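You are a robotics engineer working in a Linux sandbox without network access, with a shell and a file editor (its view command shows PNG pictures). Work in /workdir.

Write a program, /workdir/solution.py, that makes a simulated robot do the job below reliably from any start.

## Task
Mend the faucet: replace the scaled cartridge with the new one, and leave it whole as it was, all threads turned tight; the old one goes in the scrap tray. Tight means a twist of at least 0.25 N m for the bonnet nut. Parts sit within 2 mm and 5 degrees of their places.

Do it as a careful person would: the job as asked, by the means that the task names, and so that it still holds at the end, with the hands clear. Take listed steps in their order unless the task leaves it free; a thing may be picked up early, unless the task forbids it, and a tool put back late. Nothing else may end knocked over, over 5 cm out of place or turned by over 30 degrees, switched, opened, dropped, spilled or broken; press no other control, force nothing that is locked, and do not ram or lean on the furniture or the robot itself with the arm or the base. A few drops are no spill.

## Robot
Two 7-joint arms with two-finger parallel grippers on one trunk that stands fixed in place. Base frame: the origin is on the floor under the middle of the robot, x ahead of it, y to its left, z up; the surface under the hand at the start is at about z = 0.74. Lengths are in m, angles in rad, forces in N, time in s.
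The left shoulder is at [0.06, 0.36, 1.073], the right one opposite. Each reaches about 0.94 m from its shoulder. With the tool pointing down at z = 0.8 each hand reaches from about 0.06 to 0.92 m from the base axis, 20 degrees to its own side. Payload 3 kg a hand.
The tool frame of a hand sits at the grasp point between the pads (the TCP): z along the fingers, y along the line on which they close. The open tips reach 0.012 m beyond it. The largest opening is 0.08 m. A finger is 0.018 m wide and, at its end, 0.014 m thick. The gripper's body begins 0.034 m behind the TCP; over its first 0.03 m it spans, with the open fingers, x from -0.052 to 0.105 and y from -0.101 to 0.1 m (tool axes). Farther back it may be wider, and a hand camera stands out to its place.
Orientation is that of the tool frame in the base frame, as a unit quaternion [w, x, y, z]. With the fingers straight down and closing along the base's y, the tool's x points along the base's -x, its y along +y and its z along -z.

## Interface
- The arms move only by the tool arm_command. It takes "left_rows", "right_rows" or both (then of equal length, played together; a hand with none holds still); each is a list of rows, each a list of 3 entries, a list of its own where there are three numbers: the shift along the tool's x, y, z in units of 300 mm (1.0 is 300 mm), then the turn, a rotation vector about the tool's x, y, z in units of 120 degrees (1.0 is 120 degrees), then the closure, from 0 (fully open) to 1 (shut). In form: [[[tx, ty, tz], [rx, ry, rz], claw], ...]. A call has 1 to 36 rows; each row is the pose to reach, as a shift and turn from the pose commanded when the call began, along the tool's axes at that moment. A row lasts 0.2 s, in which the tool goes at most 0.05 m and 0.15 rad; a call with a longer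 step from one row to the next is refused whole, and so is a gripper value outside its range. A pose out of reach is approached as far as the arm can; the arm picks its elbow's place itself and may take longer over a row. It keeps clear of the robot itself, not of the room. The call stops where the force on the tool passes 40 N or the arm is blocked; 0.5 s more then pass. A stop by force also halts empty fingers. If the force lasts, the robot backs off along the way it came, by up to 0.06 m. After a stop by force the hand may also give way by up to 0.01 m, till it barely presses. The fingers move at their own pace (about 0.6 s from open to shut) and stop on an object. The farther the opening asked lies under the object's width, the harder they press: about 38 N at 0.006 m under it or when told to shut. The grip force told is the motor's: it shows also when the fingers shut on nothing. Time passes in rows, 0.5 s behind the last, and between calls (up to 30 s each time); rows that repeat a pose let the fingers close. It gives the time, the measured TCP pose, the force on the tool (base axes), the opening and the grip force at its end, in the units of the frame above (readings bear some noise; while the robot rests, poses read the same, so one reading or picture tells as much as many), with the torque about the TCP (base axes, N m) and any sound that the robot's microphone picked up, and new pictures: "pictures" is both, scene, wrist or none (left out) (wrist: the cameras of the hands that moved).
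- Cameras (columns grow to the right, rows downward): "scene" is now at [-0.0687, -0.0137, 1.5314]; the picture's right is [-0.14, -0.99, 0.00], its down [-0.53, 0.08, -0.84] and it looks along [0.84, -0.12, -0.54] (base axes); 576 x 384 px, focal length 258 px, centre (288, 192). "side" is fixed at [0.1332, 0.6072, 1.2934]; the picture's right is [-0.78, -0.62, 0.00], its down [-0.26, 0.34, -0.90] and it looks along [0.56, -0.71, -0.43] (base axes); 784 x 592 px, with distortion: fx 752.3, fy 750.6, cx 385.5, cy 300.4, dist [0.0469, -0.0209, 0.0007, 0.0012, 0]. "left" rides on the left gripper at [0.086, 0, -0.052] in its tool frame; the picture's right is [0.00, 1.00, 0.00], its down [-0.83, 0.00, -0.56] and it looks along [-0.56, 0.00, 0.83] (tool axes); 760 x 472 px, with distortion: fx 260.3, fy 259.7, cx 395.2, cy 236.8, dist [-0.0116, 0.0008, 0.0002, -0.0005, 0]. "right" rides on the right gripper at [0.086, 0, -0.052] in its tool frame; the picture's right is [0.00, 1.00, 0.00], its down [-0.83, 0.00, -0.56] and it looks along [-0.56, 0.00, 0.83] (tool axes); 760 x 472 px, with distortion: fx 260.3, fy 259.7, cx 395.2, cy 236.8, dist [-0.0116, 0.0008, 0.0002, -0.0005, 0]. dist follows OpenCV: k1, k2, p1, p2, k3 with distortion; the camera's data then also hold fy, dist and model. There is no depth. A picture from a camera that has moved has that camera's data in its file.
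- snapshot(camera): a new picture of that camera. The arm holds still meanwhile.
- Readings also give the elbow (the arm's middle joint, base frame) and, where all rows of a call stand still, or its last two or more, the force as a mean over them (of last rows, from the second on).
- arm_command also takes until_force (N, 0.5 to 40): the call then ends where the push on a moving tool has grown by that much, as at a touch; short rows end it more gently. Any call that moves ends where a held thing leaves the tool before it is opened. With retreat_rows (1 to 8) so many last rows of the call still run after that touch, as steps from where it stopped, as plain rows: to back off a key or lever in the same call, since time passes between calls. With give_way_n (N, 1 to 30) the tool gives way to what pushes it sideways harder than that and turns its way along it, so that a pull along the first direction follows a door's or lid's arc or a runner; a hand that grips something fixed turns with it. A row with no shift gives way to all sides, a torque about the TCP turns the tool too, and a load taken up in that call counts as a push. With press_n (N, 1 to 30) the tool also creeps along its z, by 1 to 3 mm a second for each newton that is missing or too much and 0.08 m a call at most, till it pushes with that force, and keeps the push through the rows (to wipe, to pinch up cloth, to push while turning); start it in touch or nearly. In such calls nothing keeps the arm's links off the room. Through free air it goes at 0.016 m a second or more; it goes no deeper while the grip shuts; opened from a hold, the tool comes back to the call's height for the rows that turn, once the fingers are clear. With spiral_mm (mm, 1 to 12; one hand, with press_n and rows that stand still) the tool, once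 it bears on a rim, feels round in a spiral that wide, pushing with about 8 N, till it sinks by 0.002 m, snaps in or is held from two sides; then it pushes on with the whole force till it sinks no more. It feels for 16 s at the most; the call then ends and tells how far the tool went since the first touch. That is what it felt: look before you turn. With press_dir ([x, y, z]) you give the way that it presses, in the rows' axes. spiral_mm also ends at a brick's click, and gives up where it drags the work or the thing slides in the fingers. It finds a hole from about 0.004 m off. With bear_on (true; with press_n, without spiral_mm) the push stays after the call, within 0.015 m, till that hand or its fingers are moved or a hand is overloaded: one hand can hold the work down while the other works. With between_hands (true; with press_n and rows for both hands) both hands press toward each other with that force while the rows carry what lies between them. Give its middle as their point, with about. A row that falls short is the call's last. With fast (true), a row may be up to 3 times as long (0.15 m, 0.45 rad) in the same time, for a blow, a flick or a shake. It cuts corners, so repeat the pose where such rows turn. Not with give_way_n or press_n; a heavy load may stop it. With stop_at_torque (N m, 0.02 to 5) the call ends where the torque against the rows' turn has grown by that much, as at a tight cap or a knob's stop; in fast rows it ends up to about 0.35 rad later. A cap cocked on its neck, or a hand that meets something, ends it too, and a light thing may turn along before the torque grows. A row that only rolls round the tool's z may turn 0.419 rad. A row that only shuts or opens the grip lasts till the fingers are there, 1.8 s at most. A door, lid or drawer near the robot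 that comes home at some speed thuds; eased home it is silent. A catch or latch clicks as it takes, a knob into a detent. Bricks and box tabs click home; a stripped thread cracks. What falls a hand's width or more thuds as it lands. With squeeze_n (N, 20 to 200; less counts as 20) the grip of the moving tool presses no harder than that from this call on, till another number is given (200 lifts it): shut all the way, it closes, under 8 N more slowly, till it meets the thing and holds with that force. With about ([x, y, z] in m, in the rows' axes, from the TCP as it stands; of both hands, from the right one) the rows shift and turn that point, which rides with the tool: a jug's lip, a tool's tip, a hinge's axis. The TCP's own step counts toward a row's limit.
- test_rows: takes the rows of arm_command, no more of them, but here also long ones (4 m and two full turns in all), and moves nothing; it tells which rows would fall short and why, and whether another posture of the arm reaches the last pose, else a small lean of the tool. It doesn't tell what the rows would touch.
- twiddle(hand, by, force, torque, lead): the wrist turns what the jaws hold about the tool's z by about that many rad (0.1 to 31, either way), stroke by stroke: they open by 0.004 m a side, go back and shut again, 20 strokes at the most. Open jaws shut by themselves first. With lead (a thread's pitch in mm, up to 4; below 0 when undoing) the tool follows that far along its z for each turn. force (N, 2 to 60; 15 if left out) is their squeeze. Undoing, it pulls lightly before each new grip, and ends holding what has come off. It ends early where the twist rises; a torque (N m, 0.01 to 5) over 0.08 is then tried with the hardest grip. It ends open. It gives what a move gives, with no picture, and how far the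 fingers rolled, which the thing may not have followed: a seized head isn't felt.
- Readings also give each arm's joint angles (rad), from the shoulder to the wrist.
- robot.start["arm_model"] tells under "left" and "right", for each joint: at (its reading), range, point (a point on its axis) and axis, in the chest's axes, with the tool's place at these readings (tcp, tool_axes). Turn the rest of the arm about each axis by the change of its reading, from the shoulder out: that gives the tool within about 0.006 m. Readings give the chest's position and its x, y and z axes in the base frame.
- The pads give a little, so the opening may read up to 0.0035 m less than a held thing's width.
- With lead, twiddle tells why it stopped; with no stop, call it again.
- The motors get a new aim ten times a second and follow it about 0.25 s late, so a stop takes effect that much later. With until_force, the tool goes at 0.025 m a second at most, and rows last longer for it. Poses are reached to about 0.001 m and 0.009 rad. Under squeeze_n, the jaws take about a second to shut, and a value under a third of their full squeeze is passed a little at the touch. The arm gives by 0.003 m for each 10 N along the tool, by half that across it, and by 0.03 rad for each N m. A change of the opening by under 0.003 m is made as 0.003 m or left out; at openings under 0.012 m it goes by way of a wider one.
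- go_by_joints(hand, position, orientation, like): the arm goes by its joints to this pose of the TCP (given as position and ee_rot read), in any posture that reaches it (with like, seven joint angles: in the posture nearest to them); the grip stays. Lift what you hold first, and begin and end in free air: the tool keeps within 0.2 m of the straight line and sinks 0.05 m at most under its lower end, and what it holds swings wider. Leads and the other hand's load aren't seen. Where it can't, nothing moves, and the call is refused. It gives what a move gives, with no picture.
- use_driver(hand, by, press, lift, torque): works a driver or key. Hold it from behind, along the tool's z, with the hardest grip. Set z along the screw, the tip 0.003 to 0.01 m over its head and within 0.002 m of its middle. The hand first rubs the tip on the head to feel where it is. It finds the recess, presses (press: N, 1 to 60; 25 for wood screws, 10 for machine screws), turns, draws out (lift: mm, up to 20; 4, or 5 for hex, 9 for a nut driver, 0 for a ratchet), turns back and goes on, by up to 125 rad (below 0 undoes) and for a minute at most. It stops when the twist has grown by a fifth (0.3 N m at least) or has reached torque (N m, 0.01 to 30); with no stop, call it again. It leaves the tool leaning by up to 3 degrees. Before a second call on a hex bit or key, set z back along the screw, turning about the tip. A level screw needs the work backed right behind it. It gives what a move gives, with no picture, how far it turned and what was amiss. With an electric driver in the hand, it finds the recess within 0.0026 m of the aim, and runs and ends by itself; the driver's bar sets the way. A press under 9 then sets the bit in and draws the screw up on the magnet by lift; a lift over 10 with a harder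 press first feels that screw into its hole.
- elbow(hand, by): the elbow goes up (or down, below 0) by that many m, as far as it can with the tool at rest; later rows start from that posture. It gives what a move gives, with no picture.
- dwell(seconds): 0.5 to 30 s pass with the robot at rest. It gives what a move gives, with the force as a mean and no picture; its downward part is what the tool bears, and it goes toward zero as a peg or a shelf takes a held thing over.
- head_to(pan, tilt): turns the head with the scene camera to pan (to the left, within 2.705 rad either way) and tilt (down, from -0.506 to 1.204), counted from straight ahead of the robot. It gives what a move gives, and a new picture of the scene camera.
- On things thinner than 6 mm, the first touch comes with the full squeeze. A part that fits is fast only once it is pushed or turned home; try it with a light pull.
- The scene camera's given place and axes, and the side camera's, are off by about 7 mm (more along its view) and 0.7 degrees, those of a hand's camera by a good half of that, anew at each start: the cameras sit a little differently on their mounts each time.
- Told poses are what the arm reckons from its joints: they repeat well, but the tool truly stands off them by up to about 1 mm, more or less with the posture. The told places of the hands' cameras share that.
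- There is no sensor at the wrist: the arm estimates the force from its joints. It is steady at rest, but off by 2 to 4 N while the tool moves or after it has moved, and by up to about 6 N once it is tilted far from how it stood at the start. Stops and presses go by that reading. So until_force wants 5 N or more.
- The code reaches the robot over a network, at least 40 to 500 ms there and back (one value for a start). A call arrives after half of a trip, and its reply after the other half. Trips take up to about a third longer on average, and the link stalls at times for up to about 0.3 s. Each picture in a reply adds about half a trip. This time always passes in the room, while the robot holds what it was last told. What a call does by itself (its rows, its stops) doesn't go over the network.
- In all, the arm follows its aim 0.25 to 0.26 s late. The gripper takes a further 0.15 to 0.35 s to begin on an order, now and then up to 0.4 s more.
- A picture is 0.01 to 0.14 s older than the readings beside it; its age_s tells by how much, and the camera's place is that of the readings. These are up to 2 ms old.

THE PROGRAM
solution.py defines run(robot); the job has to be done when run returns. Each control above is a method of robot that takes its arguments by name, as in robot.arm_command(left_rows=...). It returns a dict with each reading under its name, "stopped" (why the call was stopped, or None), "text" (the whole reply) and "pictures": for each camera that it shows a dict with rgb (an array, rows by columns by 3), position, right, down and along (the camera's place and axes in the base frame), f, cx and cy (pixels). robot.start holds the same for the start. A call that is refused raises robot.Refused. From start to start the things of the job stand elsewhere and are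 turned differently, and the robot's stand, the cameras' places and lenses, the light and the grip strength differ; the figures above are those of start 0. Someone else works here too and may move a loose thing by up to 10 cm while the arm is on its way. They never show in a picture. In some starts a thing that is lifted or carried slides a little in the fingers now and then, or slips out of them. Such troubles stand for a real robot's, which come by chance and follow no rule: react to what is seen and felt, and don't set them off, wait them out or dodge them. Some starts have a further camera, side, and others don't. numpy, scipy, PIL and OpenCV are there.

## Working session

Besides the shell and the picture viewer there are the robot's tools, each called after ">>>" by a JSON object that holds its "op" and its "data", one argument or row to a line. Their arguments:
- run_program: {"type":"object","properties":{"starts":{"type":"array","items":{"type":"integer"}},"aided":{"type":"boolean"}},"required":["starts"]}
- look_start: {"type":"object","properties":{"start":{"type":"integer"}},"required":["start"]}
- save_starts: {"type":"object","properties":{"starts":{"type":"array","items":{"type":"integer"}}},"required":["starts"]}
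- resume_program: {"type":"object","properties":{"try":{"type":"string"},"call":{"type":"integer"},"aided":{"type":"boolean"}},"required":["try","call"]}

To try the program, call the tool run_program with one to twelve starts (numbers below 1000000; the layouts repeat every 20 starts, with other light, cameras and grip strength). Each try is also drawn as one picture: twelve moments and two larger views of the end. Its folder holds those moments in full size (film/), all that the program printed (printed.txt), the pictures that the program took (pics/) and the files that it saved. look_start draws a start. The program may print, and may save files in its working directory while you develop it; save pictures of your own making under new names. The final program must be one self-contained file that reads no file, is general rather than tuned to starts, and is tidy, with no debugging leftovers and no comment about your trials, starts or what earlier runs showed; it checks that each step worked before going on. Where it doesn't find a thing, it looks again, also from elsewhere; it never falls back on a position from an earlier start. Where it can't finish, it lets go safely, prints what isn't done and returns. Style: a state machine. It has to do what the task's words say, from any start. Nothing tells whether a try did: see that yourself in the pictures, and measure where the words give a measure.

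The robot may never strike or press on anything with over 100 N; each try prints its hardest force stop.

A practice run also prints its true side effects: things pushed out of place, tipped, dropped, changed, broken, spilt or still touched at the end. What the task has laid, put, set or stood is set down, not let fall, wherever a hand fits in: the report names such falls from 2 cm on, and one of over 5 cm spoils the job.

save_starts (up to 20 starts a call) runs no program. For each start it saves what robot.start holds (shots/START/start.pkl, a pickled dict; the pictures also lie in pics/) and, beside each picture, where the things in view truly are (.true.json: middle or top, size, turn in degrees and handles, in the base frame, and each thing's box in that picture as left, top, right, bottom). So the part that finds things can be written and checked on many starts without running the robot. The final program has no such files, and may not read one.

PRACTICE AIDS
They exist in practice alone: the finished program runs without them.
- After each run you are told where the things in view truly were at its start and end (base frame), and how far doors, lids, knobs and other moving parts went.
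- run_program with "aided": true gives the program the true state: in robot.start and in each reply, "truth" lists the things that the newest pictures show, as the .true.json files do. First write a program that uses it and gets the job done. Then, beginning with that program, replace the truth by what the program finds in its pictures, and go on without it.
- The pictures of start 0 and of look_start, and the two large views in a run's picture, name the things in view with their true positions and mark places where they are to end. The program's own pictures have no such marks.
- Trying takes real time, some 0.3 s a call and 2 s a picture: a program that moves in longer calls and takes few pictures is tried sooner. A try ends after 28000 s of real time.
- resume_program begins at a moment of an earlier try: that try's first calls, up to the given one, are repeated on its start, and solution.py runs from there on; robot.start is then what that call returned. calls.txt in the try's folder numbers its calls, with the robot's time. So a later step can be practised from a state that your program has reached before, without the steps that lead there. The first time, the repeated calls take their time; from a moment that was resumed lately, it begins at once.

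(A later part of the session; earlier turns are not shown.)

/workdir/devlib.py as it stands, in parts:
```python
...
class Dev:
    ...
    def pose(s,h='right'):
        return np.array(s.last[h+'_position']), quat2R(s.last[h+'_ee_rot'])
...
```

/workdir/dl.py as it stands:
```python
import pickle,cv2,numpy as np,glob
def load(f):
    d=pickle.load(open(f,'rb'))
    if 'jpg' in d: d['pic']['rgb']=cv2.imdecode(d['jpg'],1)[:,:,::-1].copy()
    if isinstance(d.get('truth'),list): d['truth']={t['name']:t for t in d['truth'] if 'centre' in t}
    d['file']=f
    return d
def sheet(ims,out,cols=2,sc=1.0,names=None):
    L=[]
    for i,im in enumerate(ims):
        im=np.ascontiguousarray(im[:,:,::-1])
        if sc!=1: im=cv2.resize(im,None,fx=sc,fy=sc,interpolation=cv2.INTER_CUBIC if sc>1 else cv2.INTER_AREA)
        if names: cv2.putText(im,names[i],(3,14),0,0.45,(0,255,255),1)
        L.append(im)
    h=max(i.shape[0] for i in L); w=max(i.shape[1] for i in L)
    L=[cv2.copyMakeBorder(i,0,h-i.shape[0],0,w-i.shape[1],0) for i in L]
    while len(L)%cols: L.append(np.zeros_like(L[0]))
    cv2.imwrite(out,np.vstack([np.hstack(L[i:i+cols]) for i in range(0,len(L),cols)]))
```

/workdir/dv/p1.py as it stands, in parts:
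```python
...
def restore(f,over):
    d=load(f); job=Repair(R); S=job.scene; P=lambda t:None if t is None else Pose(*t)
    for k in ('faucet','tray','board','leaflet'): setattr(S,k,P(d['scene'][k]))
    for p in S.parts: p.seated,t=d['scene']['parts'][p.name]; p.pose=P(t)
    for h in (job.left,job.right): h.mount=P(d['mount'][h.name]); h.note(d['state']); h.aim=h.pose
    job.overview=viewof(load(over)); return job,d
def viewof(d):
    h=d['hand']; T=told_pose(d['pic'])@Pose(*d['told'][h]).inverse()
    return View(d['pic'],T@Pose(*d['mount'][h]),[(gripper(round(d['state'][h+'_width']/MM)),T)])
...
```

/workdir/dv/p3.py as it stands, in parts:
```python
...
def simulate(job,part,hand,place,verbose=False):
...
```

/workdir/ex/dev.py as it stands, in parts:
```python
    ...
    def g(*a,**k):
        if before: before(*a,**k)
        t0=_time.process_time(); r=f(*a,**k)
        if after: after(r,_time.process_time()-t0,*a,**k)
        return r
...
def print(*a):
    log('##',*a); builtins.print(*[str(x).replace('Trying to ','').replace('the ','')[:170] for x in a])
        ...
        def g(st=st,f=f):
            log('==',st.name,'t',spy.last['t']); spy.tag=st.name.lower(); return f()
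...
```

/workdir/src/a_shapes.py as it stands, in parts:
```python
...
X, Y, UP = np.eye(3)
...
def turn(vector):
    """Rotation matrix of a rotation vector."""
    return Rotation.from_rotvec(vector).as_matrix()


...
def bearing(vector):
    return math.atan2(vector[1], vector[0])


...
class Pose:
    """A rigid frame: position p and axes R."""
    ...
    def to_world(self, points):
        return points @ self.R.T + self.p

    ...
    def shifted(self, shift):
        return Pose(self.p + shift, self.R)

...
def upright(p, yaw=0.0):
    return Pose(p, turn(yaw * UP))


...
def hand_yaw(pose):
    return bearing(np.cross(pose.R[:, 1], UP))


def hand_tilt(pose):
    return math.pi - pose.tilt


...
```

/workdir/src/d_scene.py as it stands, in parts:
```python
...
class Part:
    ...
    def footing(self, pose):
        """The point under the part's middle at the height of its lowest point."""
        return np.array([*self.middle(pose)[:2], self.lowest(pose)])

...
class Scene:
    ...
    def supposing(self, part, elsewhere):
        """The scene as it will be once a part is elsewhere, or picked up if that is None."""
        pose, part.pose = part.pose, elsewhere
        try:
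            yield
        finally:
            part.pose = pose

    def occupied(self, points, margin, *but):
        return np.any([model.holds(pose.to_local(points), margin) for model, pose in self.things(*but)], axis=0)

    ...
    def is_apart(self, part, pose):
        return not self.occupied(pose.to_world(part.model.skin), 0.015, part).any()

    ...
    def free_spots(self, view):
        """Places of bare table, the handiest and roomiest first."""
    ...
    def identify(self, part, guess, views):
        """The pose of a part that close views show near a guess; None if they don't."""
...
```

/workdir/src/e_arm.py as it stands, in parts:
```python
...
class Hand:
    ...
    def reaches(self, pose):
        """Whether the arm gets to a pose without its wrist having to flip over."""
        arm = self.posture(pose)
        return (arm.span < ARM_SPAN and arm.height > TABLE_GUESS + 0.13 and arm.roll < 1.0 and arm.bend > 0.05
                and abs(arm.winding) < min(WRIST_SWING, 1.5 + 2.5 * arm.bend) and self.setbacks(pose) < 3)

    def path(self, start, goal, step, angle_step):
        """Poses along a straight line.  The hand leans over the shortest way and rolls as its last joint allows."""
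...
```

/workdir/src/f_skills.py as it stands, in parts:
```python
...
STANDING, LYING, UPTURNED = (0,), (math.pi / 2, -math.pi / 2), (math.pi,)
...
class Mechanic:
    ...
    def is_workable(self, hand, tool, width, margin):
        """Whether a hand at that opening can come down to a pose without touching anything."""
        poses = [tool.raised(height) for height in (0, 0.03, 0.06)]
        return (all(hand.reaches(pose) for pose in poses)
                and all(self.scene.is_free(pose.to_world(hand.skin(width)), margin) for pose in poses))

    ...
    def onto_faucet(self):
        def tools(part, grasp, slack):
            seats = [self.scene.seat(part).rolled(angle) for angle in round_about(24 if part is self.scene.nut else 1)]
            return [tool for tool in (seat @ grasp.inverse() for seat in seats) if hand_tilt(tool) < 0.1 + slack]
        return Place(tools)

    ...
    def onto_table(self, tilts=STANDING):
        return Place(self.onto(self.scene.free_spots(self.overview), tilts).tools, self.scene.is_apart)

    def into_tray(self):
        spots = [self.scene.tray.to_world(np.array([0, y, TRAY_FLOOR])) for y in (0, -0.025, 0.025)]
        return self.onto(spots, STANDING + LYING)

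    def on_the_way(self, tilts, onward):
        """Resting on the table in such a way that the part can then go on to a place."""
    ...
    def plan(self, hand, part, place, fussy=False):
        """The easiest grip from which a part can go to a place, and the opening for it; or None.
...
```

```bash
cd /workdir; cat src/c_vision.py; cat dv/show.py
```

```text
# ---------------------------------------------------------------------------------------------
# Pictures
# ---------------------------------------------------------------------------------------------

def told_pose(picture):
    u, _, v = np.linalg.svd(np.array([picture["right"], picture["down"], picture["along"]]).T)
    return Pose(picture["position"], u @ v)


class Camera:
    """The lens of a picture, at a pose."""

    def __init__(self, picture, pose):
        self.pose = pose
        self.focal = np.array([picture["f"], picture.get("fy", picture["f"])])
        self.centre = np.array([picture["cx"], picture["cy"]])
        self.dist = np.array(picture.get("dist", np.zeros(5)), float)

    def project(self, points):
        local = self.pose.to_local(points)
        depth = np.maximum(local[..., 2], 0.01)
        x, y = local[..., 0] / depth, local[..., 1] / depth
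        k1, k2, p1, p2, k3 = self.dist
        r = np.minimum(x * x + y * y, 4.0)
        gain = 1 + r * (k1 + r * (k2 + r * k3))
        return np.stack([x * gain + 2 * p1 * x * y + p2 * (r + 2 * x * x),
                         y * gain + 2 * p2 * x * y + p1 * (r + 2 * y * y)], -1) * self.focal + self.centre

    def on_plane(self, pixels, z):
        """Where the rays through the pixels meet the level z; None unless they all do."""
        flat = ((pixels - self.centre) / self.focal).reshape(-1, 1, 2)
        rays = np.c_[cv2.undistortPoints(flat, np.eye(3), self.dist)[:, 0], np.ones(len(flat))] @ self.pose.R.T
        return self.pose.p + rays * (z - self.pose.p[2]) / rays[:, 2:] if rays[:, 2].max() < -0.05 else None


# What each colour is, in terms of red over green, blue over green and brightness.
COLOURS = {
    "table": lambda r, b, light: (r < 1.03) & (b < 0.98) & (light > 25),
    "wood": lambda r, b, light: (r > 1.0) & (b > 0.5) & (b < r - 0.22) & (light > np.median(light)),
    "red": lambda r, b, light: (r > 1.55) & (b > 0.72),
    "blue": lambda r, b, light: (b > 1.22) & (b > 1.3 * r),
    "brown": lambda r, b, light: (r > 1.17) & (b > 0.36) & (b < 0.85),
    "brass": lambda r, b, light: (r > 1.0) & (b < 0.44 + 5 / light),
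    "white": lambda r, b, light: (abs(r - 1.03) < 0.15) & (b > 0.8) & (b < 1.2) & (light > 0.8 * np.median(light)),
    "chrome": lambda r, b, light: (r > 0.7) & (r < 1.35) & (b > 0.52) & (b < 1.2),
    "shine": lambda r, b, light: (abs(r - 1.08) < 0.15) & (b > 0.8) & (b < 1.15) & (light > 1.3 * np.median(light)),
}


class View:
    """One picture, with its camera and the known things (model, pose) that may block the sight."""

    def __init__(self, picture, camera_pose, blockers=()):
        self.camera, self.blockers = Camera(picture, camera_pose), list(blockers)
        self.rgb = cv2.GaussianBlur(np.asarray(picture["rgb"], np.float32), (0, 0), 0.7)
        red, green, blue = np.moveaxis(self.rgb, -1, 0)
        self.tone = np.dstack([(red + green + blue) / 3 + 20, 1.5 * (red - green), 1.2 * (blue - green)])
        self.limit = np.array(self.rgb.shape[1::-1]) - 3
        self.cache = {}

    def among(self, things):
        """The same view with further blockers."""
        other = copy.copy(self)
        other.blockers = self.blockers + list(things)
        return other

    def mask(self, colour):
        if colour not in self.cache:
            red, green, blue = np.moveaxis(self.rgb + 8, -1, 0)
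            self.cache[colour] = np.uint8(COLOURS[colour](red / green, blue / green, green))
        return self.cache[colour]

    def blobs(self, colour, z, least, most, gap=3):
        """Patches of a colour whose area, taken to lie at the level z, is within bounds: (middle, rim)."""
        mask = cv2.morphologyEx(self.mask(colour), cv2.MORPH_OPEN, np.ones((2, 2), np.uint8))
        mask = cv2.morphologyEx(mask, cv2.MORPH_CLOSE, np.ones((gap, gap), np.uint8))
        found = []
        for contour in cv2.findContours(mask, cv2.RETR_LIST, cv2.CHAIN_APPROX_NONE)[0]:
            rim = self.camera.on_plane(contour[:, 0], z) if cv2.contourArea(contour, True) < -6 else None
            if rim is not None and least < cv2.contourArea(np.float32(rim[:, :2])) < most:
                found.append((rim.mean(0), rim))
        return found

    def share_of(self, colour, points):
        """Which share of the points that show has a colour; None if hardly any shows."""
        pixels = np.round(self.camera.project(points[self.shows(points)])).astype(int)
        return float(self.mask(colour)[pixels[:, 1], pixels[:, 0]].mean()) if len(pixels) > 4 else None

    def colour_match(self, model, pose):
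        """How well (0 to 1) the model's solids show their colours."""
        eye, shares = pose.to_local(self.camera.pose.p), []
        for solid, skin in zip(model.solids, model.skins):
            if solid.colour:
                skin = skin[~model.hides(skin, eye)]
                inward = skin + 0.15 * (skin.mean(0) - skin) if len(skin) else skin
                shares.append((self.share_of(solid.colour, pose.to_world(inward)), len(skin)))
        shares = [(share, count) for share, count in shares if share is not None]
        return float(np.average([s for s, _ in shares], weights=[c for _, c in shares])) if shares else 0.0

    def shows(self, points):
        """Which points lie in the picture and are not hidden by a blocker."""
        pixels = self.camera.project(points)
        seen = ((pixels > 2) & (pixels < self.limit)).all(-1)
        seen &= self.camera.pose.to_local(points)[:, 2] > 0.02
        for model, pose in self.blockers:
            seen &= ~model.hides(pose.to_local(points), pose.to_local(self.camera.pose.p))
        return seen

    def outline(self, model, pose):
        """The model's visible edge points, their pixels and the edges' normals in the picture."""
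        points, tangents = model.outline(pose.to_local(self.camera.pose.p))
        points, tangents = pose.to_world(points), tangents @ pose.R.T
        seen = self.shows(points)
        points, tangents = points[seen], tangents[seen]
        pixels = self.camera.project(points)
        along = unit(self.camera.project(points + 0.2 * MM * tangents) - pixels)
        return points, pixels, along[:, ::-1] * [1, -1]

    def edges_across(self, pixels, normals, reach):
        """Offsets along each normal, and the strength (0 to 1) of an edge at each of them."""
        offsets = np.arange(-reach - 1.5, reach + 1.6, 0.5)
        across = pixels[:, None] + offsets[:, None] * normals[:, None]
        along = (normals[:, ::-1] * [1, -1])[:, None]
        lines = [sample(self.tone, across + k * along) for k in (-2, -1, 0, 1, 2)]
        tone = np.mean(lines, axis=0)
        slope = np.linalg.norm(tone[:, 4:] - tone[:, :-4], axis=-1)
        skew = np.linalg.norm(lines[3] - lines[1], axis=-1)[:, 3:-3]
        peak = slope[:, 1:-1]
        strength = peak ** 2 / (peak ** 2 + 2 * skew ** 2 + (0.08 * tone[:, 3:-3, 0]) ** 2)
        return offsets[3:-3], strength * ((peak >= slope[:, 2:]) & (peak >= slope[:, :-2]))

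    def support(self, model, pose):
        """For each visible point of the model's outline, how well (0 to 1) it lies on an edge."""
        _, pixels, normals = self.outline(model, pose)
        if len(pixels) < 25:
            return np.zeros(1)
        offsets, strength = self.edges_across(pixels, normals, 2)
        return (strength * np.exp(-offsets ** 2 / 2)).max(1)

    def match(self, model, pose):
        return float(self.support(model, pose).mean())

    def slopes(self):
        return [cv2.Sobel(self.tone, cv2.CV_32F, *order, scale=1 / 8) for order in ((1, 0), (0, 1))]

    def clutter(self, grid):
        """The points of a grid around which there are strong edges that no blocker accounts for."""
        edges = np.uint8(np.linalg.norm(np.dstack(self.slopes()), axis=2) > 0.1 * self.tone[..., 0])
        edges &= 1 - cv2.morphologyEx(self.mask("red"), cv2.MORPH_OPEN, np.ones((3, 3), np.uint8))
        for model, pose in self.blockers:
            points, tangents = model.outline(pose.to_local(self.camera.pose.p))
            dashes = pose.to_world(np.stack([points - 4 * MM * tangents, points + 4 * MM * tangents], 1))
            cv2.polylines(edges, np.int32(self.camera.project(dashes).round()), False, 0, 5)
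        seen = self.shows(grid.reshape(-1, 3)).reshape(grid.shape[:2])
        density = cv2.GaussianBlur(sample(np.float32(edges), self.camera.project(grid)) * seen, (0, 0), 6)
        return grid[(density == cv2.dilate(density, np.ones((13, 13)))) & (density > 0.12)]

    def sweep(self, model, pose, shifts):
        """A rough match of the model's outline for each of many small shifts."""
        if "grain" not in self.cache:
            dx, dy = self.slopes()
            xx, yy, xy = (cv2.GaussianBlur(m.sum(2), (0, 0), 0.8) for m in (dx * dx, dy * dy, dx * dy))
            grain = np.dstack([xx - yy, 2 * xy]) / (xx + yy + (0.025 * self.tone[..., 0]) ** 2)[..., None]
            self.cache["grain"] = cv2.GaussianBlur(grain, (0, 0), 0.8)
        points, _, normals = self.outline(model, pose)
        if len(points) < 25:
            return np.zeros(len(shifts))
        some = np.linspace(0, len(points) - 1, min(120, len(points))).astype(int)
        nx, ny = normals[some].T
        grain = sample(self.cache["grain"], self.camera.project(points[some] + shifts[:, None]))
        return (grain[..., 0] * (nx * nx - ny * ny) + grain[..., 1] * 2 * nx * ny).mean(1)


def lattice(spans, steps):
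    """Shifts on a grid about zero; spans and steps in mm, one for each axis."""
    ticks = [np.arange(-(span // step), span // step + 1) * step for span, step in zip(spans, steps)]
    return np.stack(np.meshgrid(*ticks), -1).reshape(-1, 3) * MM


def sample(image, pixels):
    return cv2.remap(image, pixels.astype(np.float32), None, cv2.INTER_LINEAR, borderMode=cv2.BORDER_REPLICATE)


def fit(model, guess, views, shift, twist, axes=np.eye(3), reach=8):
    """Pull a model's outline onto the edges of the views.

    shift (mm) and twist (degrees) tell, along and about the given axes, how far off the guess may be;
    reach is how many pixels away edges are looked for.
    """
    spread = np.r_[np.multiply(shift, MM), np.radians(twist)]
    pose, total = guess, np.zeros(6)
    for span in (reach, reach, max(3, reach // 2), 3):
        centre, levers, strengths = pose.to_world(model.middle), [], []
        for view in views:
            points, pixels, normals = view.outline(model, pose)
            if len(points):
                gain = np.stack([((view.camera.project(points + 0.1 * MM * axis) - pixels) * normals).sum(1)
                                 for axis in np.eye(3)], -1) / (0.1 * MM)
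                levers.append(np.c_[gain @ axes, np.cross(points - centre, gain) @ axes] * spread)
                offsets, strength = view.edges_across(pixels, normals, span)
                strengths.append(strength)
        if not levers:
            break
        lever, strength, step = np.vstack(levers), np.vstack(strengths), np.zeros(6)
        for width in np.geomspace(span / 2, max(0.7, span / 6), 8):
            belief = strength * np.exp(-0.5 * ((offsets - (lever @ step)[:, None]) / width) ** 2)
            belief /= 4 * (belief.sum(1, keepdims=True) + 0.3)
            step = np.linalg.solve(lever.T @ (belief.sum(1)[:, None] * lever) + np.eye(6),
                                   lever.T @ (belief @ offsets) - total)
        total += step
        step *= spread
        pose = pose.turned(axes @ step[3:], centre).shifted(axes @ step[:3])
    return pose


def seek(model, guesses, view, shifts, keep=3, **freedom):
    """Try each guess at each shift, fit the likeliest few and give the best: (match, pose)."""
    rough = []
    for guess in guesses:
        scores = view.sweep(model, guess, shifts)
        rough.append((scores.max(), guess.shifted(shifts[scores.argmax()])))
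    rough.sort(key=lambda entry: -entry[0])
    poses = [fit(model, pose, [view], reach=5, **freedom) for _, pose in rough[:keep]]
    return max(((view.match(model, pose), pose) for pose in poses), key=lambda entry: entry[0])


def calibrate(picture, told):
    """The true place of a hand's camera in the tool frame, from the open fingertips: (match, pose)."""
    ray = unit(-told.p)
    axes = np.c_[Y, np.cross(ray, Y), ray]
    match, pose = seek(FINGERTIPS, [Pose()], View(picture, told), lattice((10, 12, 26), (0.8, 0.8, 2)) @ axes.T,
                       shift=(2, 2, 3), twist=(0.3, 0.3, 0.3), axes=axes)
    return match, pose.inverse() @ told
# show.py run out n n n ... : sheet of the saved pictures (cropped round the fingers with -c)
import sys; sys.path.insert(0,'/workdir')
from dl import *
a=[x for x in sys.argv[1:] if x!='-c']; ims=[];names=[]
for n in a[2:]:
    d=load(glob.glob(f'runs/{a[0]}/{int(n):03d}_*.pkl')[0]); im=d['pic']['rgb']
    ims.append(im[130:430,220:570] if '-c' in sys.argv else im); names.append(n)
sheet(ims,a[1],3 if '-c' in sys.argv else 2,1.2 if '-c' in sys.argv else 0.8,names)
```

```bash
cd /workdir; cat dv/spy.py | head -150; python dv/show.py 049_start111 /tmp/a.png 60 61 62 63 64 >/dev/null 2>&1; tail -60 runs/049_start111/log.txt | cut -c1-220
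```

```text
import builtins, pickle, time as _time
np.set_printoptions(precision=4, suppress=True, linewidth=200)
_LOG = open('log.txt', 'w')
def log(*a):
    builtins.print(*a, file=_LOG, flush=True)
class Spy:
    """dev only: logs calls and keeps pictures with the truth"""
    def __init__(s, robot):
        s._r = robot; s.start = robot.start; s.Refused = robot.Refused; s.n = 0; s.grip = 0; s.calls = 0; s.last = dict(robot.start); s.tag = ''; s.truth = {}; s.extra = lambda: {}
        s.note(robot.start)
    def note(s, r):
        T = r.get('truth') or []
        s.now = {t['name']: t for t in T if 'centre' in t}; s.truth.update(s.now)
    def __getattr__(s, name):
        def f(**k):
            if s.calls > 1100 or _time.process_time() > 900: raise RuntimeError('DEV GUARD')
            r = getattr(s._r, name)(**k); s.calls += 1
            if name == 'snapshot':
                s.n += 1; s.note(r); pic = r['pictures'][k['camera']]
                pickle.dump(dict(pic={a: b for a, b in pic.items() if a != 'rgb'}, jpg=cv2.imencode('.png', pic['rgb'][:, :, ::-1])[1], state={a: b for a, b in s.last.items() if a not in ('pictures', 'text', 'truth', 'arm_model')}, truth=s.now, hand=k['camera'], **s.extra()), open(f'{s.n:03d}_{s.tag}.pkl', 'wb'))
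                log(f'   c{s.calls} pic {s.n} {k["camera"]}', sorted(r) if s.n == 1 else '')
            elif 'right_position' in r:
                s.last = r; s.grip = max(s.grip, r['right_finger_force']); h = 'left' if 'left_rows' in k or k.get('hand') == 'left' else 'right'
                o = {a: b for a, b in k.items() if not a.endswith('_rows') and a != 'press_dir'}
                log(f'   c{s.calls} t{r["t"]:.0f} {h[0]} n{len(k.get(h + "_rows", []))} {o or ""} p{r[h + "_position"]} j567 {r[h + "_joint angles"][4:]} w {r[h + "_width"]} F{r[h + "_wrist_force"]} Tz {r[h + "_wrist_torque"][2]}', r.get('heard') or '', (r['stopped'] or '')[:75])
            return r
        return f
def arm_drops(job, spy, chance, seed, parts=None, most=9, near=None):
    """dev only: emulate slip-outs by opening the fingers in mid-carry"""
    rng = np.random.default_rng(seed); real = spy._r; st = dict(part=None, left=None, n=0)
    class Dropper:
        start = real.start; Refused = real.Refused
        def __getattr__(s, name): return getattr(real, name)
        def arm_command(s, **k):
            key = 'left_rows' if 'left_rows' in k else 'right_rows'; hand = getattr(job, key[:-5]); rows = k[key]
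            if hand.held is not st['part']:
                if hand.held or not (job.left.held or job.right.held):
                    st['part'] = hand.held; st['left'] = None
                    if hand.held and st['n'] < most and (parts is None or hand.held.name.split()[-1] in parts) and rng.random() < chance(hand.held): st['left'] = rng.uniform(0, 0.22); st['r'] = rng.uniform(0.001, near or 1)
            if hand.held and st['left'] is not None and 'press_n' not in k:
                way = np.linalg.norm(np.diff([[0, 0, 0]] + [r[0] for r in rows], axis=0), axis=1).cumsum() * 0.3
                if near:
                    d = np.linalg.norm((hand.aim.to_world(0.3 * np.array([[0, 0, 0]] + [r[0] for r in rows])) - job.scene.faucet.p)[:, :2], axis=1)
                    cross = np.flatnonzero((d[1:] > st['r']) != (d[0] > st['r']))
                    st['left'] = way[cross[0]] - 1e-6 if len(cross) else 9
                    if len(cross):   # end the rows exactly at that distance
                        i = cross[0]; a = np.array(rows[i - 1][0] if i else [0, 0, 0]); u = (st['r'] - d[i]) / (d[i + 1] - d[i])
                        rows = rows[:i] + [[(a + u * (np.array(rows[i][0]) - a)).tolist(), rows[i][1], rows[i][2]]] * 2; real.arm_command(**{key: rows[:36]})
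                        rows = [[[0, 0, 0], [0, 0, 0], 1.0]]; way = np.array([1.0]); st['left'] = 0
                if way[-1] > st['left']:
                    i = int(np.searchsorted(way, st['left'])); st['left'] = None; st['n'] += 1
                    c = max(0, 1 - (hand.width + 0.014) / 0.08)
                    new = [[r[0], r[1], c if j >= i else r[2]] for j, r in enumerate(rows[:i + 4])]; new += [new[-1]] * (2 if len(new) < 34 else 0)
                    real.arm_command(**{key: new}); r = real.arm_command(**{key: [[[0, 0, 0], [0, 0, 0], 1.0]] * 2})
                    r['stopped'] = 'EMULATED: the held thing left the tool'; log('## EMULATED DROP', hand.held.name, r[key[:-5] + '_position']); return r
                st['left'] -= way[-1]
            return real.arm_command(**k)
    spy._r = Dropper()
  plan left bonnet nut None 0.7s
  plan right bonnet nut None 121.1s
  plan left bonnet nut None 11.7s
## shove bonnet nut False 3s
## Trying to screw the bonnet nut tight: there is no way to take the bonnet nut
== RECOVER t 799.8
   c282 t837 r n0 {'seconds': 6} p[0.5314, -0.0122, 0.8704] j567 [-0.229, 0.665, 0.152] w 0.0799 F[1.6, 0.6, 0.9] Tz 0.14  
== SCREW_NUT t 836.8
  plan right bonnet nut None 0.7s
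  plan right bonnet nut None 0.6s
  plan left bonnet nut None 0.7s
  plan right bonnet nut None 0.7s
  plan left bonnet nut None 0.7s
  plan right bonnet nut None 112.2s
  plan left bonnet nut None 11.5s
## shove bonnet nut False 3s
## Trying to screw the bonnet nut tight: there is no way to take the bonnet nut
== RECOVER t 836.8
   c283 t874 r n0 {'seconds': 6} p[0.5314, -0.0122, 0.8704] j567 [-0.229, 0.665, 0.152] w 0.0799 F[1.5, 0.4, 1.1] Tz 0.14  
== SCREW_NUT t 873.7
  plan right bonnet nut None 0.7s
  plan right bonnet nut None 0.7s
  plan left bonnet nut None 0.7s
  plan right bonnet nut None 0.7s
  plan left bonnet nut None 0.7s
  plan right bonnet nut None 116.2s
  plan left bonnet nut None 11.4s
## shove bonnet nut False 2s
## Trying to screw the bonnet nut tight: there is no way to take the bonnet nut
== RECOVER t 873.7
   c284 t911 r n0 {'seconds': 6} p[0.5314, -0.0122, 0.8704] j567 [-0.229, 0.665, 0.152] w 0.0799 F[1.6, 0.4, 1.1] Tz 0.13  
== SCREW_NUT t 910.7
  plan right bonnet nut None 0.7s
  plan right bonnet nut None 0.7s
  plan left bonnet nut None 0.7s
  plan right bonnet nut None 0.7s
  plan left bonnet nut None 0.7s
  plan right bonnet nut None 114.4s
  plan left bonnet nut None 11.3s
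## shove bonnet nut False 3s
## Trying to screw the bonnet nut tight: there is no way to take the bonnet nut
== RECOVER t 910.7
Traceback (most recent call last):
  File "solution.py", line 1997, in dev_run
    try: job.run()
         ~~~~~~~^^
  File "solution.py", line 1799, in run
    state = self.actions[state]() or STEPS[STEPS.index(state) + 1]
            ~~~~~~~~~~~~~~~~~~~^^
  File "solution.py", line 1976, in g
    log('==',st.name,'t',spy.last['t']); spy.tag=st.name.lower(); return f()
                                                                         ~^^
  File "solution.py", line 1868, in recover
    self.robot.dwell(seconds=6)       # whatever has fallen comes to rest
    ~~~~~~~~~~~~~~~~^^^^^^^^^^^
  File "solution.py", line 1902, in f
    if s.calls > 1100 or _time.process_time() > 900: raise RuntimeError('DEV GUARD')
                                                     ^^^^^^^^^^^^^^^^^^^^^^^^^^^^^^^
RuntimeError: DEV GUARD
```

View /tmp/a.png

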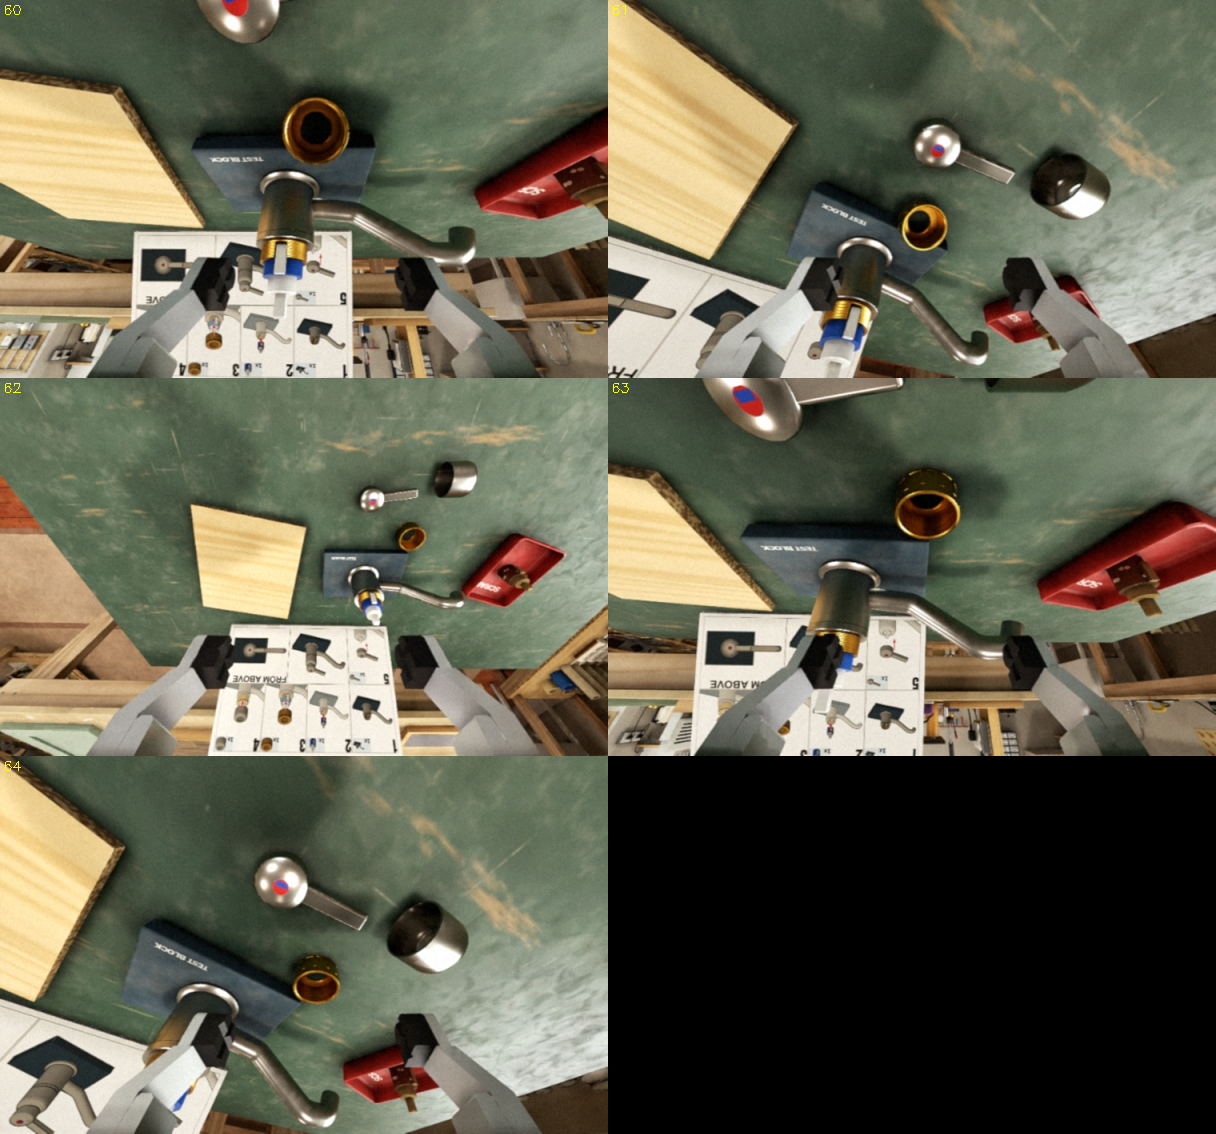

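```bash
cd /workdir; grep -n "examine\|candidates" runs/049_start111/log.txt | tail -4 | cut -c1-250; cat > dv/q8.py <<'EOF'
import sys; sys.path.insert(0,'/workdir')
from dv.p1 import *
run='runs/049_start111'
F=lambda n:glob.glob(f'{run}/{int(n):03d}_*')[0]
job,d=restore(F(64),F(5)); S=job.scene; nut=S.nut
views=[viewof(load(F(n))) for n in (63,64)]
guess=nut.pose; nut.pose=None
nut.pose=S.identify(nut,guess,views)
print(nut.pose.p,nut.pose.tilt,d['truth'].keys())
for p in S.parts: print(p.name,p.seated,p.pose.p,p.pose.tilt)
print('spots',S.free_spots(job.overview))
pickle.dump((nut.pose.p,nut.pose.R),open('/tmp/nut111.pkl','wb'))
for h in (job.right,job.left):
    grips=[g for g in nut.grips(S.table) if h.reaches(g.tool)]
    with S.supposing(nut,None):
        for m,sp in ((0.008,0.024),(0.002,0.024),(0.001,0.012)):
            ok=[g for g in grips if job.is_workable(h,g.tool,g.width+sp,m)]
            print(h.name,m,len(grips),len(ok),sorted({(round(math.degrees(hand_yaw(g.tool))),round(math.degrees(hand_tilt(g.tool)))) for g in ok})[:60])
EOF
OMP_NUM_THREADS=1 python dv/q8.py
```

```text
385:  candidates bonnet nut ['[602.2 -13.2 754.7] yaw -138 tilt 29', '[926.6 637.1 754.9] yaw 89 tilt 25'] 11.5s
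397:  examine bonnet nut [592.8 -19.0 775.0] yaw 171 tilt 147 ERR mid [-0.0 -0.9 -1.1] tilt 147 true 146 6.3s
419:  candidates bonnet nut ['[587.4 29.0 768.4] yaw -180 tilt 178', '[947.8 639.0 753.2] yaw 89 tilt 25'] 11.6s
434:  examine bonnet nut [589.1 31.6 764.7] yaw -180 tilt 179 ERR mid [0.4 -0.3 -1.5] tilt 179 true 180 6.1s
[0.59 0.03 0.76] 3.120613634620478 dict_keys(['new cartridge', 'bonnet nut', 'trim dome', 'faucet handle', 'scaled cartridge', 'old faucet', 'scrap tray', 'faucet parts board', 'faucet leaflet'])
scaled cartridge False [0.67 0.27 0.74] 1.4901161193847656e-08
new cartridge True [ 0.68 -0.05  0.82] 0.0
bonnet nut False [0.59 0.03 0.76] 3.120613634620478
trim dome False [0.48 0.05 0.77] 1.567606866654935
handle False [ 0.53 -0.05  0.74] 0.0
spots [array([ 0.43, -0.09,  0.74]), array([ 0.49, -0.15,  0.74]), array([ 0.43, -0.17,  0.74]), array([ 0.49, -0.23,  0.74]), array([0.57, 0.15, 0.74]), array([ 0.45, -0.03,  0.74]), array([ 0.43, -0.25,  0.74]), array([0.49, 0.19, 0.74])]
right 0.008 159 8 [(-19, 0), (-4, 0), (-4, 9), (11, 0), (11, 9), (11, 17), (161, 17), (176, 17)]
right 0.002 159 20 [(-169, 17), (-169, 26), (-19, 0), (-19, 9), (-4, 0), (-4, 9), (11, 0), (11, 9), (11, 17), (11, 26), (146, 17), (146, 26), (161, 9), (161, 17), (161, 26), (176, 17), (176, 26)]
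right 0.001 159 23 [(-169, 17), (-169, 26), (-34, 9), (-19, 0), (-19, 9), (-4, 0), (-4, 9), (11, 0), (11, 9), (11, 17), (11, 26), (26, 17), (146, 17), (146, 26), (161, 9), (161, 17), (161, 26), (176, 9), (176, 17), (176, 26)]
left 0.008 164 7 [(-19, 0), (-4, 0), (-4, 9), (11, 0), (11, 9), (11, 17), (176, 17)]
left 0.002 164 15 [(-169, 17), (-19, 0), (-19, 9), (-4, 0), (-4, 9), (11, 0), (11, 9), (11, 17), (161, 9), (161, 26), (176, 17), (176, 26)]
left 0.001 164 19 [(-169, 17), (-154, 17), (-34, 9), (-19, 0), (-19, 9), (-4, 0), (-4, 9), (11, 0), (11, 9), (11, 17), (26, 17), (161, 9), (161, 26), (176, 9), (176, 17), (176, 26)]
```

```bash
cd /workdir; cat > dv/q8.py <<'EOF'
import sys; sys.path.insert(0,'/workdir')
from dv.p1 import *
run='runs/049_start111'
F=lambda n:glob.glob(f'{run}/{int(n):03d}_*')[0]
job,d=restore(F(64),F(5)); S=job.scene; nut=S.nut
nut.pose=Pose(*pickle.load(open('/tmp/nut111.pkl','rb')))
spots=S.free_spots(job.overview)
standing=job.onto_table(); lying=job.on_the_way(LYING,standing); anyly=job.onto_table(LYING)
h=job.right
for sp in spots:
    pose=Pose(sp+0.0264*UP,turn(math.pi*Y))
    with S.supposing(nut,pose):
        t=time.time()
        grips=[g for g in nut.grips(S.table) if h.reaches(g.tool) and hand_tilt(g.tool)>0.4]
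        with S.supposing(nut,None):
            ok=[g for g in grips if job.is_workable(h,g.tool,g.width+0.024,0.008)]
        print(np.round(sp,3).tolist(),S.is_apart(nut,pose),len(grips),len(ok),sorted({round(math.degrees(hand_tilt(g.tool))) for g in ok}),job.plan(h,nut,anyly,True) is not None,job.plan(h,nut,lying,True) is not None,job.plan(h,nut,lying) is not None,round(time.time()-t))
EOF
OMP_NUM_THREADS=1 python dv/q8.py
```

```text
[0.432, -0.091, 0.74] True 61 24 [26, 34, 43] False False False 5
[0.492, -0.151, 0.74] True 62 30 [26, 34, 43] False False False 5
[0.432, -0.171, 0.74] True 58 56 [26, 34, 43, 52] True False False 12
[0.492, -0.231, 0.74] True 59 29 [26, 34, 43] False False False 3
[0.572, 0.149, 0.74] True 43 3 [26, 34] False False False 2
[0.452, -0.031, 0.74] True 64 3 [26] False False False 2
[0.432, -0.251, 0.74] True 58 53 [26, 34, 43, 52] True False False 9
[0.492, 0.189, 0.74] True 56 14 [26, 34, 43, 52] True False False 3
```

```bash
cd /workdir; cat dv/p3.py; cat /tmp/q7a.txt /tmp/q7b.txt
```

```text
# planner coverage over random landing places
import sys; sys.path.insert(0,'/workdir')
from dv.p1 import *
def simulate(job,part,hand,place,verbose=False):
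    S=job.scene; out=[]
    for _ in range(8):
        if job.plan(hand,part,place): return out
        standing=job.onto_table(); lying=job.on_the_way(LYING,standing); got=None
        for n,pl in zip('SLU',(standing,lying,job.on_the_way(UPTURNED,lying))):
            for h in (job.right,job.left):
                r=job.plan(h,part,pl)
                if r: got=h; break
            if got: break
        if not got:
            P=part.pose; moves=[]; job.travel=lambda *a,**k:None
            for h in (job.right,job.left): h.creep=lambda p:moves.append(p)
            if not job.shove(part): return out+['FAIL']
            w=unit(moves[1].p-moves[0].p); part.pose=P.shifted(SHOVE*w); out.append('P')
            if verbose: print('    shove',H(moves[0]),w)
            continue
        T=r[0].tool; g=part.squared(T.inverse()@part.pose); part.pose=None; e=job.destination(got,part,g,pl,r[1],T); p=part.settled(e@g)
        if verbose: print('   ',n,got.name,H(T),np.array(got.posture(T)),'->',H(e),np.array(got.posture(e)))
        if n=='S': p=upright(part.footing(p)*[1,1,0]+S.table*UP,p.yaw)
        part.pose=p; out.append(n+got.name[0])
    return out+['LOOP']
if __name__=='__main__':
    pn,lean,N=sys.argv[1],eval(sys.argv[2]),int(sys.argv[3]); rng=np.random.default_rng(1); cnt=collections.Counter(); tt=[]
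    runs=[r for r in sorted(glob.glob('runs/030_start*'))]
    for i in range(N):
        run=runs[i%len(runs)]; f=glob.glob(f'{run}/005_*')[0]; job,d=restore(sorted(glob.glob(f'{run}/*_pull_dome.pkl'))[0],f); S=job.scene; part=getattr(S,pn)
        for p in {'handle':[],'dome':[],'nut':[S.dome],'old':[S.dome,S.nut],'new':[S.dome,S.nut]}[pn]:
            p.seated=False; p.pose=None; p.pose=upright(S.free_spots(job.overview)[0])
        part.seated=False; part.pose=None
        for _ in range(200):
            c=S.faucet.p+[-0.05,0,0]+rng.normal(0,[0.11,0.13,0]); p=Pose(R=turn(rng.uniform(0,7)*UP)@turn(lean[0]*Y)@turn(lean[1]*X)); p=p.shifted(c-part.footing(p))
            if c[0]>0.33 and c[0]<S.leaflet.p[0]-0.02 and not S.occupied(p.to_world(part.model.skin),0.001).any() and not S.occupied(c[None]+0.003*UP,0).any(): break
        part.pose=p; hand,place=(job.left,job.into_tray()) if pn=='old' else (job.right,job.onto_faucet())
        t=time.time(); r=simulate(job,part,hand,place,len(sys.argv)>4); tt.append(time.time()-t); cnt[' '.join(r)]+=1
        if r[-1:] in (['FAIL'],['LOOP']): print(run[9:],r,'at',c[:2],'rel',(c-S.faucet.p)[:2],'axis',round(math.degrees(bearing(p.R[:,2]))),'x',round(math.degrees(p.yaw)),f'{tt[-1]:.0f}s')
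    print(pn,lean,dict(cnt),f'mean {np.mean(tt):.1f}s max {max(tt):.0f}s')
040_start80 cartridge [7, 8] 2 old 0.68 2 0 new 0.67 2 0
040_start80 nut [65, 66] 2 old 0.79 2 0 new 0.82 2 0
040_start81 nut [30, 31] 2 old 0.81 2 0 new 0.82 2 0
040_start82 handle [13, 14] 2 old 0.23 11 153 new 0.61 1 0
040_start83 cartridge [7, 8] 2 old 0.55 2 1 new 0.61 2 1
040_start83 nut [30, 31] 2 old 0.74 1 0 new 0.76 1 0
040_start84 cartridge [7, 8] 2 old 0.55 1 0 new 0.61 1 0
040_start84 cartridge [37, 38] 2 old 0.68 1 0 new 0.69 1 0
040_start85 cartridge [7, 8] 2 old 0.70 1 0 new 0.71 1 0
040_start86 cartridge [7, 8] 2 old 0.71 3 0 new 0.75 3 0
040_start86 cartridge [37, 38] 2 old 0.16 279 -60 new 0.22 279 -60
040_start86 dome [72, 73] 2 old 0.64 2 0 new 0.66 1 0
040_start87 cartridge [37, 38] 2 old 0.62 2 0 new 0.62 2 0
040_start88 cartridge [7, 8] 2 old 0.68 1 0 new 0.71 1 0
040_start88 cartridge [37, 38] 2 old 0.59 999 0 new 0.66 999 0
040_start89 dome [19, 20] 2 old 0.08 172 -80 new 0.15 175 -55
040_start80 handle [13, 14] 2 old 0.54 3 0 new 0.59 3 0
040_start81 cartridge [7, 8] 2 old 0.70 2 0 new 0.72 2 0
040_start82 cartridge [7, 8] 2 old 0.54 1 0 new 0.64 1 0
040_start82 cartridge [37, 38] 2 old 0.52 2 4 new 0.57 2 2
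040_start83 dome [19, 20] 2 old 0.64 1 0 new 0.66 1 0
040_start83 handle [83, 84] 2 old 0.58 2 0 new 0.63 2 0
040_start84 dome [19, 20] 2 old 0.53 1 -1 new 0.58 1 -1
040_start84 nut [62, 63] 2 old 0.75 1 0 new 0.76 1 0
040_start85 handle [13, 14] 2 old 0.49 2 -1 new 0.51 2 -1
040_start86 nut [30, 31] 2 old 0.78 2 0 new 0.80 2 0
040_start86 cartridge [39, 40] 2 old 0.61 4 1 new 0.64 4 2
040_start87 cartridge [7, 8] 2 old 0.66 2 0 new 0.71 2 0
040_start87 handle [78, 79] 2 old 0.54 3 0 new 0.58 3 0
040_start88 nut [30, 31] 2 old 0.70 999 0 new 0.76 999 0
040_start89 cartridge [7, 8] 2 old 0.75 2 0 new 0.78 2 0
040_start89 dome [21, 22] 2 old 0.20 179 19 new 0.21 179 19
040_start89 dome [27, 28] 2 old 0.56 2 0 new 0.57 2 0
040_start89 dome [111] 1 old 0.35 327 -51 new 0.35 327 -51
```

```bash
cd /workdir; cat > dv/p4.py <<'EOF'
# planner coverage over random landing places, with the other parts strewn too
import sys; sys.path.insert(0,'/workdir')
from dv.p3 import *
def land(S,part,rng,lean):
    part.seated=False; part.pose=None
    for _ in range(400):
        c=S.faucet.p+[-0.08,0,0]+rng.normal(0,[0.08,0.09,0]); p=Pose(R=turn(rng.uniform(0,7)*UP)@turn(lean[0]*Y)@turn(lean[1]*X)); p=p.shifted(c-part.footing(p))
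        if c[0]>0.33 and c[0]<S.leaflet.p[0]-0.02 and not S.occupied(p.to_world(part.model.skin),0.001).any() and not S.occupied(c[None]+0.003*UP,0).any(): break
    part.pose=p; return c
pi=math.pi
LEANS=dict(nut=[(0,0),(pi,0),(pi/2,0)],dome=[(0,0),(pi,0),(pi/2,0)],handle=[(0,0),(-0.4,pi),(0.2,pi/2)],new=[(pi/2,0)],old=[(pi/2,0)])
if __name__=='__main__':
    pn,lean,N=sys.argv[1],eval(sys.argv[2]),eval(sys.argv[3]); cnt=collections.Counter(); tt=[]
    runs=[r for r in sorted(glob.glob('runs/030_start*'))]
    for i in (range(N) if isinstance(N,int) else N):
        rng=np.random.default_rng(i)
        run=runs[i%len(runs)]; f=glob.glob(f'{run}/005_*')[0]; job,d=restore(sorted(glob.glob(f'{run}/*_pull_dome.pkl'))[0],f); S=job.scene; part=getattr(S,pn)
        for n in {'handle':[],'dome':['handle'],'nut':['handle','dome'],'old':['handle','dome','nut'],'new':['handle','dome','nut']}[pn]:
            p=getattr(S,n)
            if rng.random()<0.4: land(S,p,rng,LEANS[n][rng.integers(3)])
            elif n!='handle': p.seated=False; p.pose=None; p.pose=upright(S.free_spots(job.overview)[0])
        c=land(S,part,rng,lean); p=part.pose
        hand,place=(job.left,job.into_tray()) if pn=='old' else (job.right,job.onto_faucet())
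        t=time.time(); r=simulate(job,part,hand,place,len(sys.argv)>4); tt.append(time.time()-t); cnt[' '.join(r)]+=1
        if r[-1:] in (['FAIL'],['LOOP']): print(i,run[9:],r,'at',c[:2],'rel',(c-S.faucet.p)[:2],'axis',round(math.degrees(bearing(p.R[:,2]))),'x',round(math.degrees(p.yaw)),f'{tt[-1]:.0f}s',flush=True)
    print(pn,lean,dict(cnt),f'mean {np.mean(tt):.1f}s max {max(tt):.0f}s')
EOF
sleep 560; cat /tmp/q7a.txt /tmp/q7b.txt | wc -l; tail -1 /tmp/q7a.txt
```

```text
174
049_start119 cartridge [7, 8] 2 old 0.60 2 0 new 0.69 2 0
```

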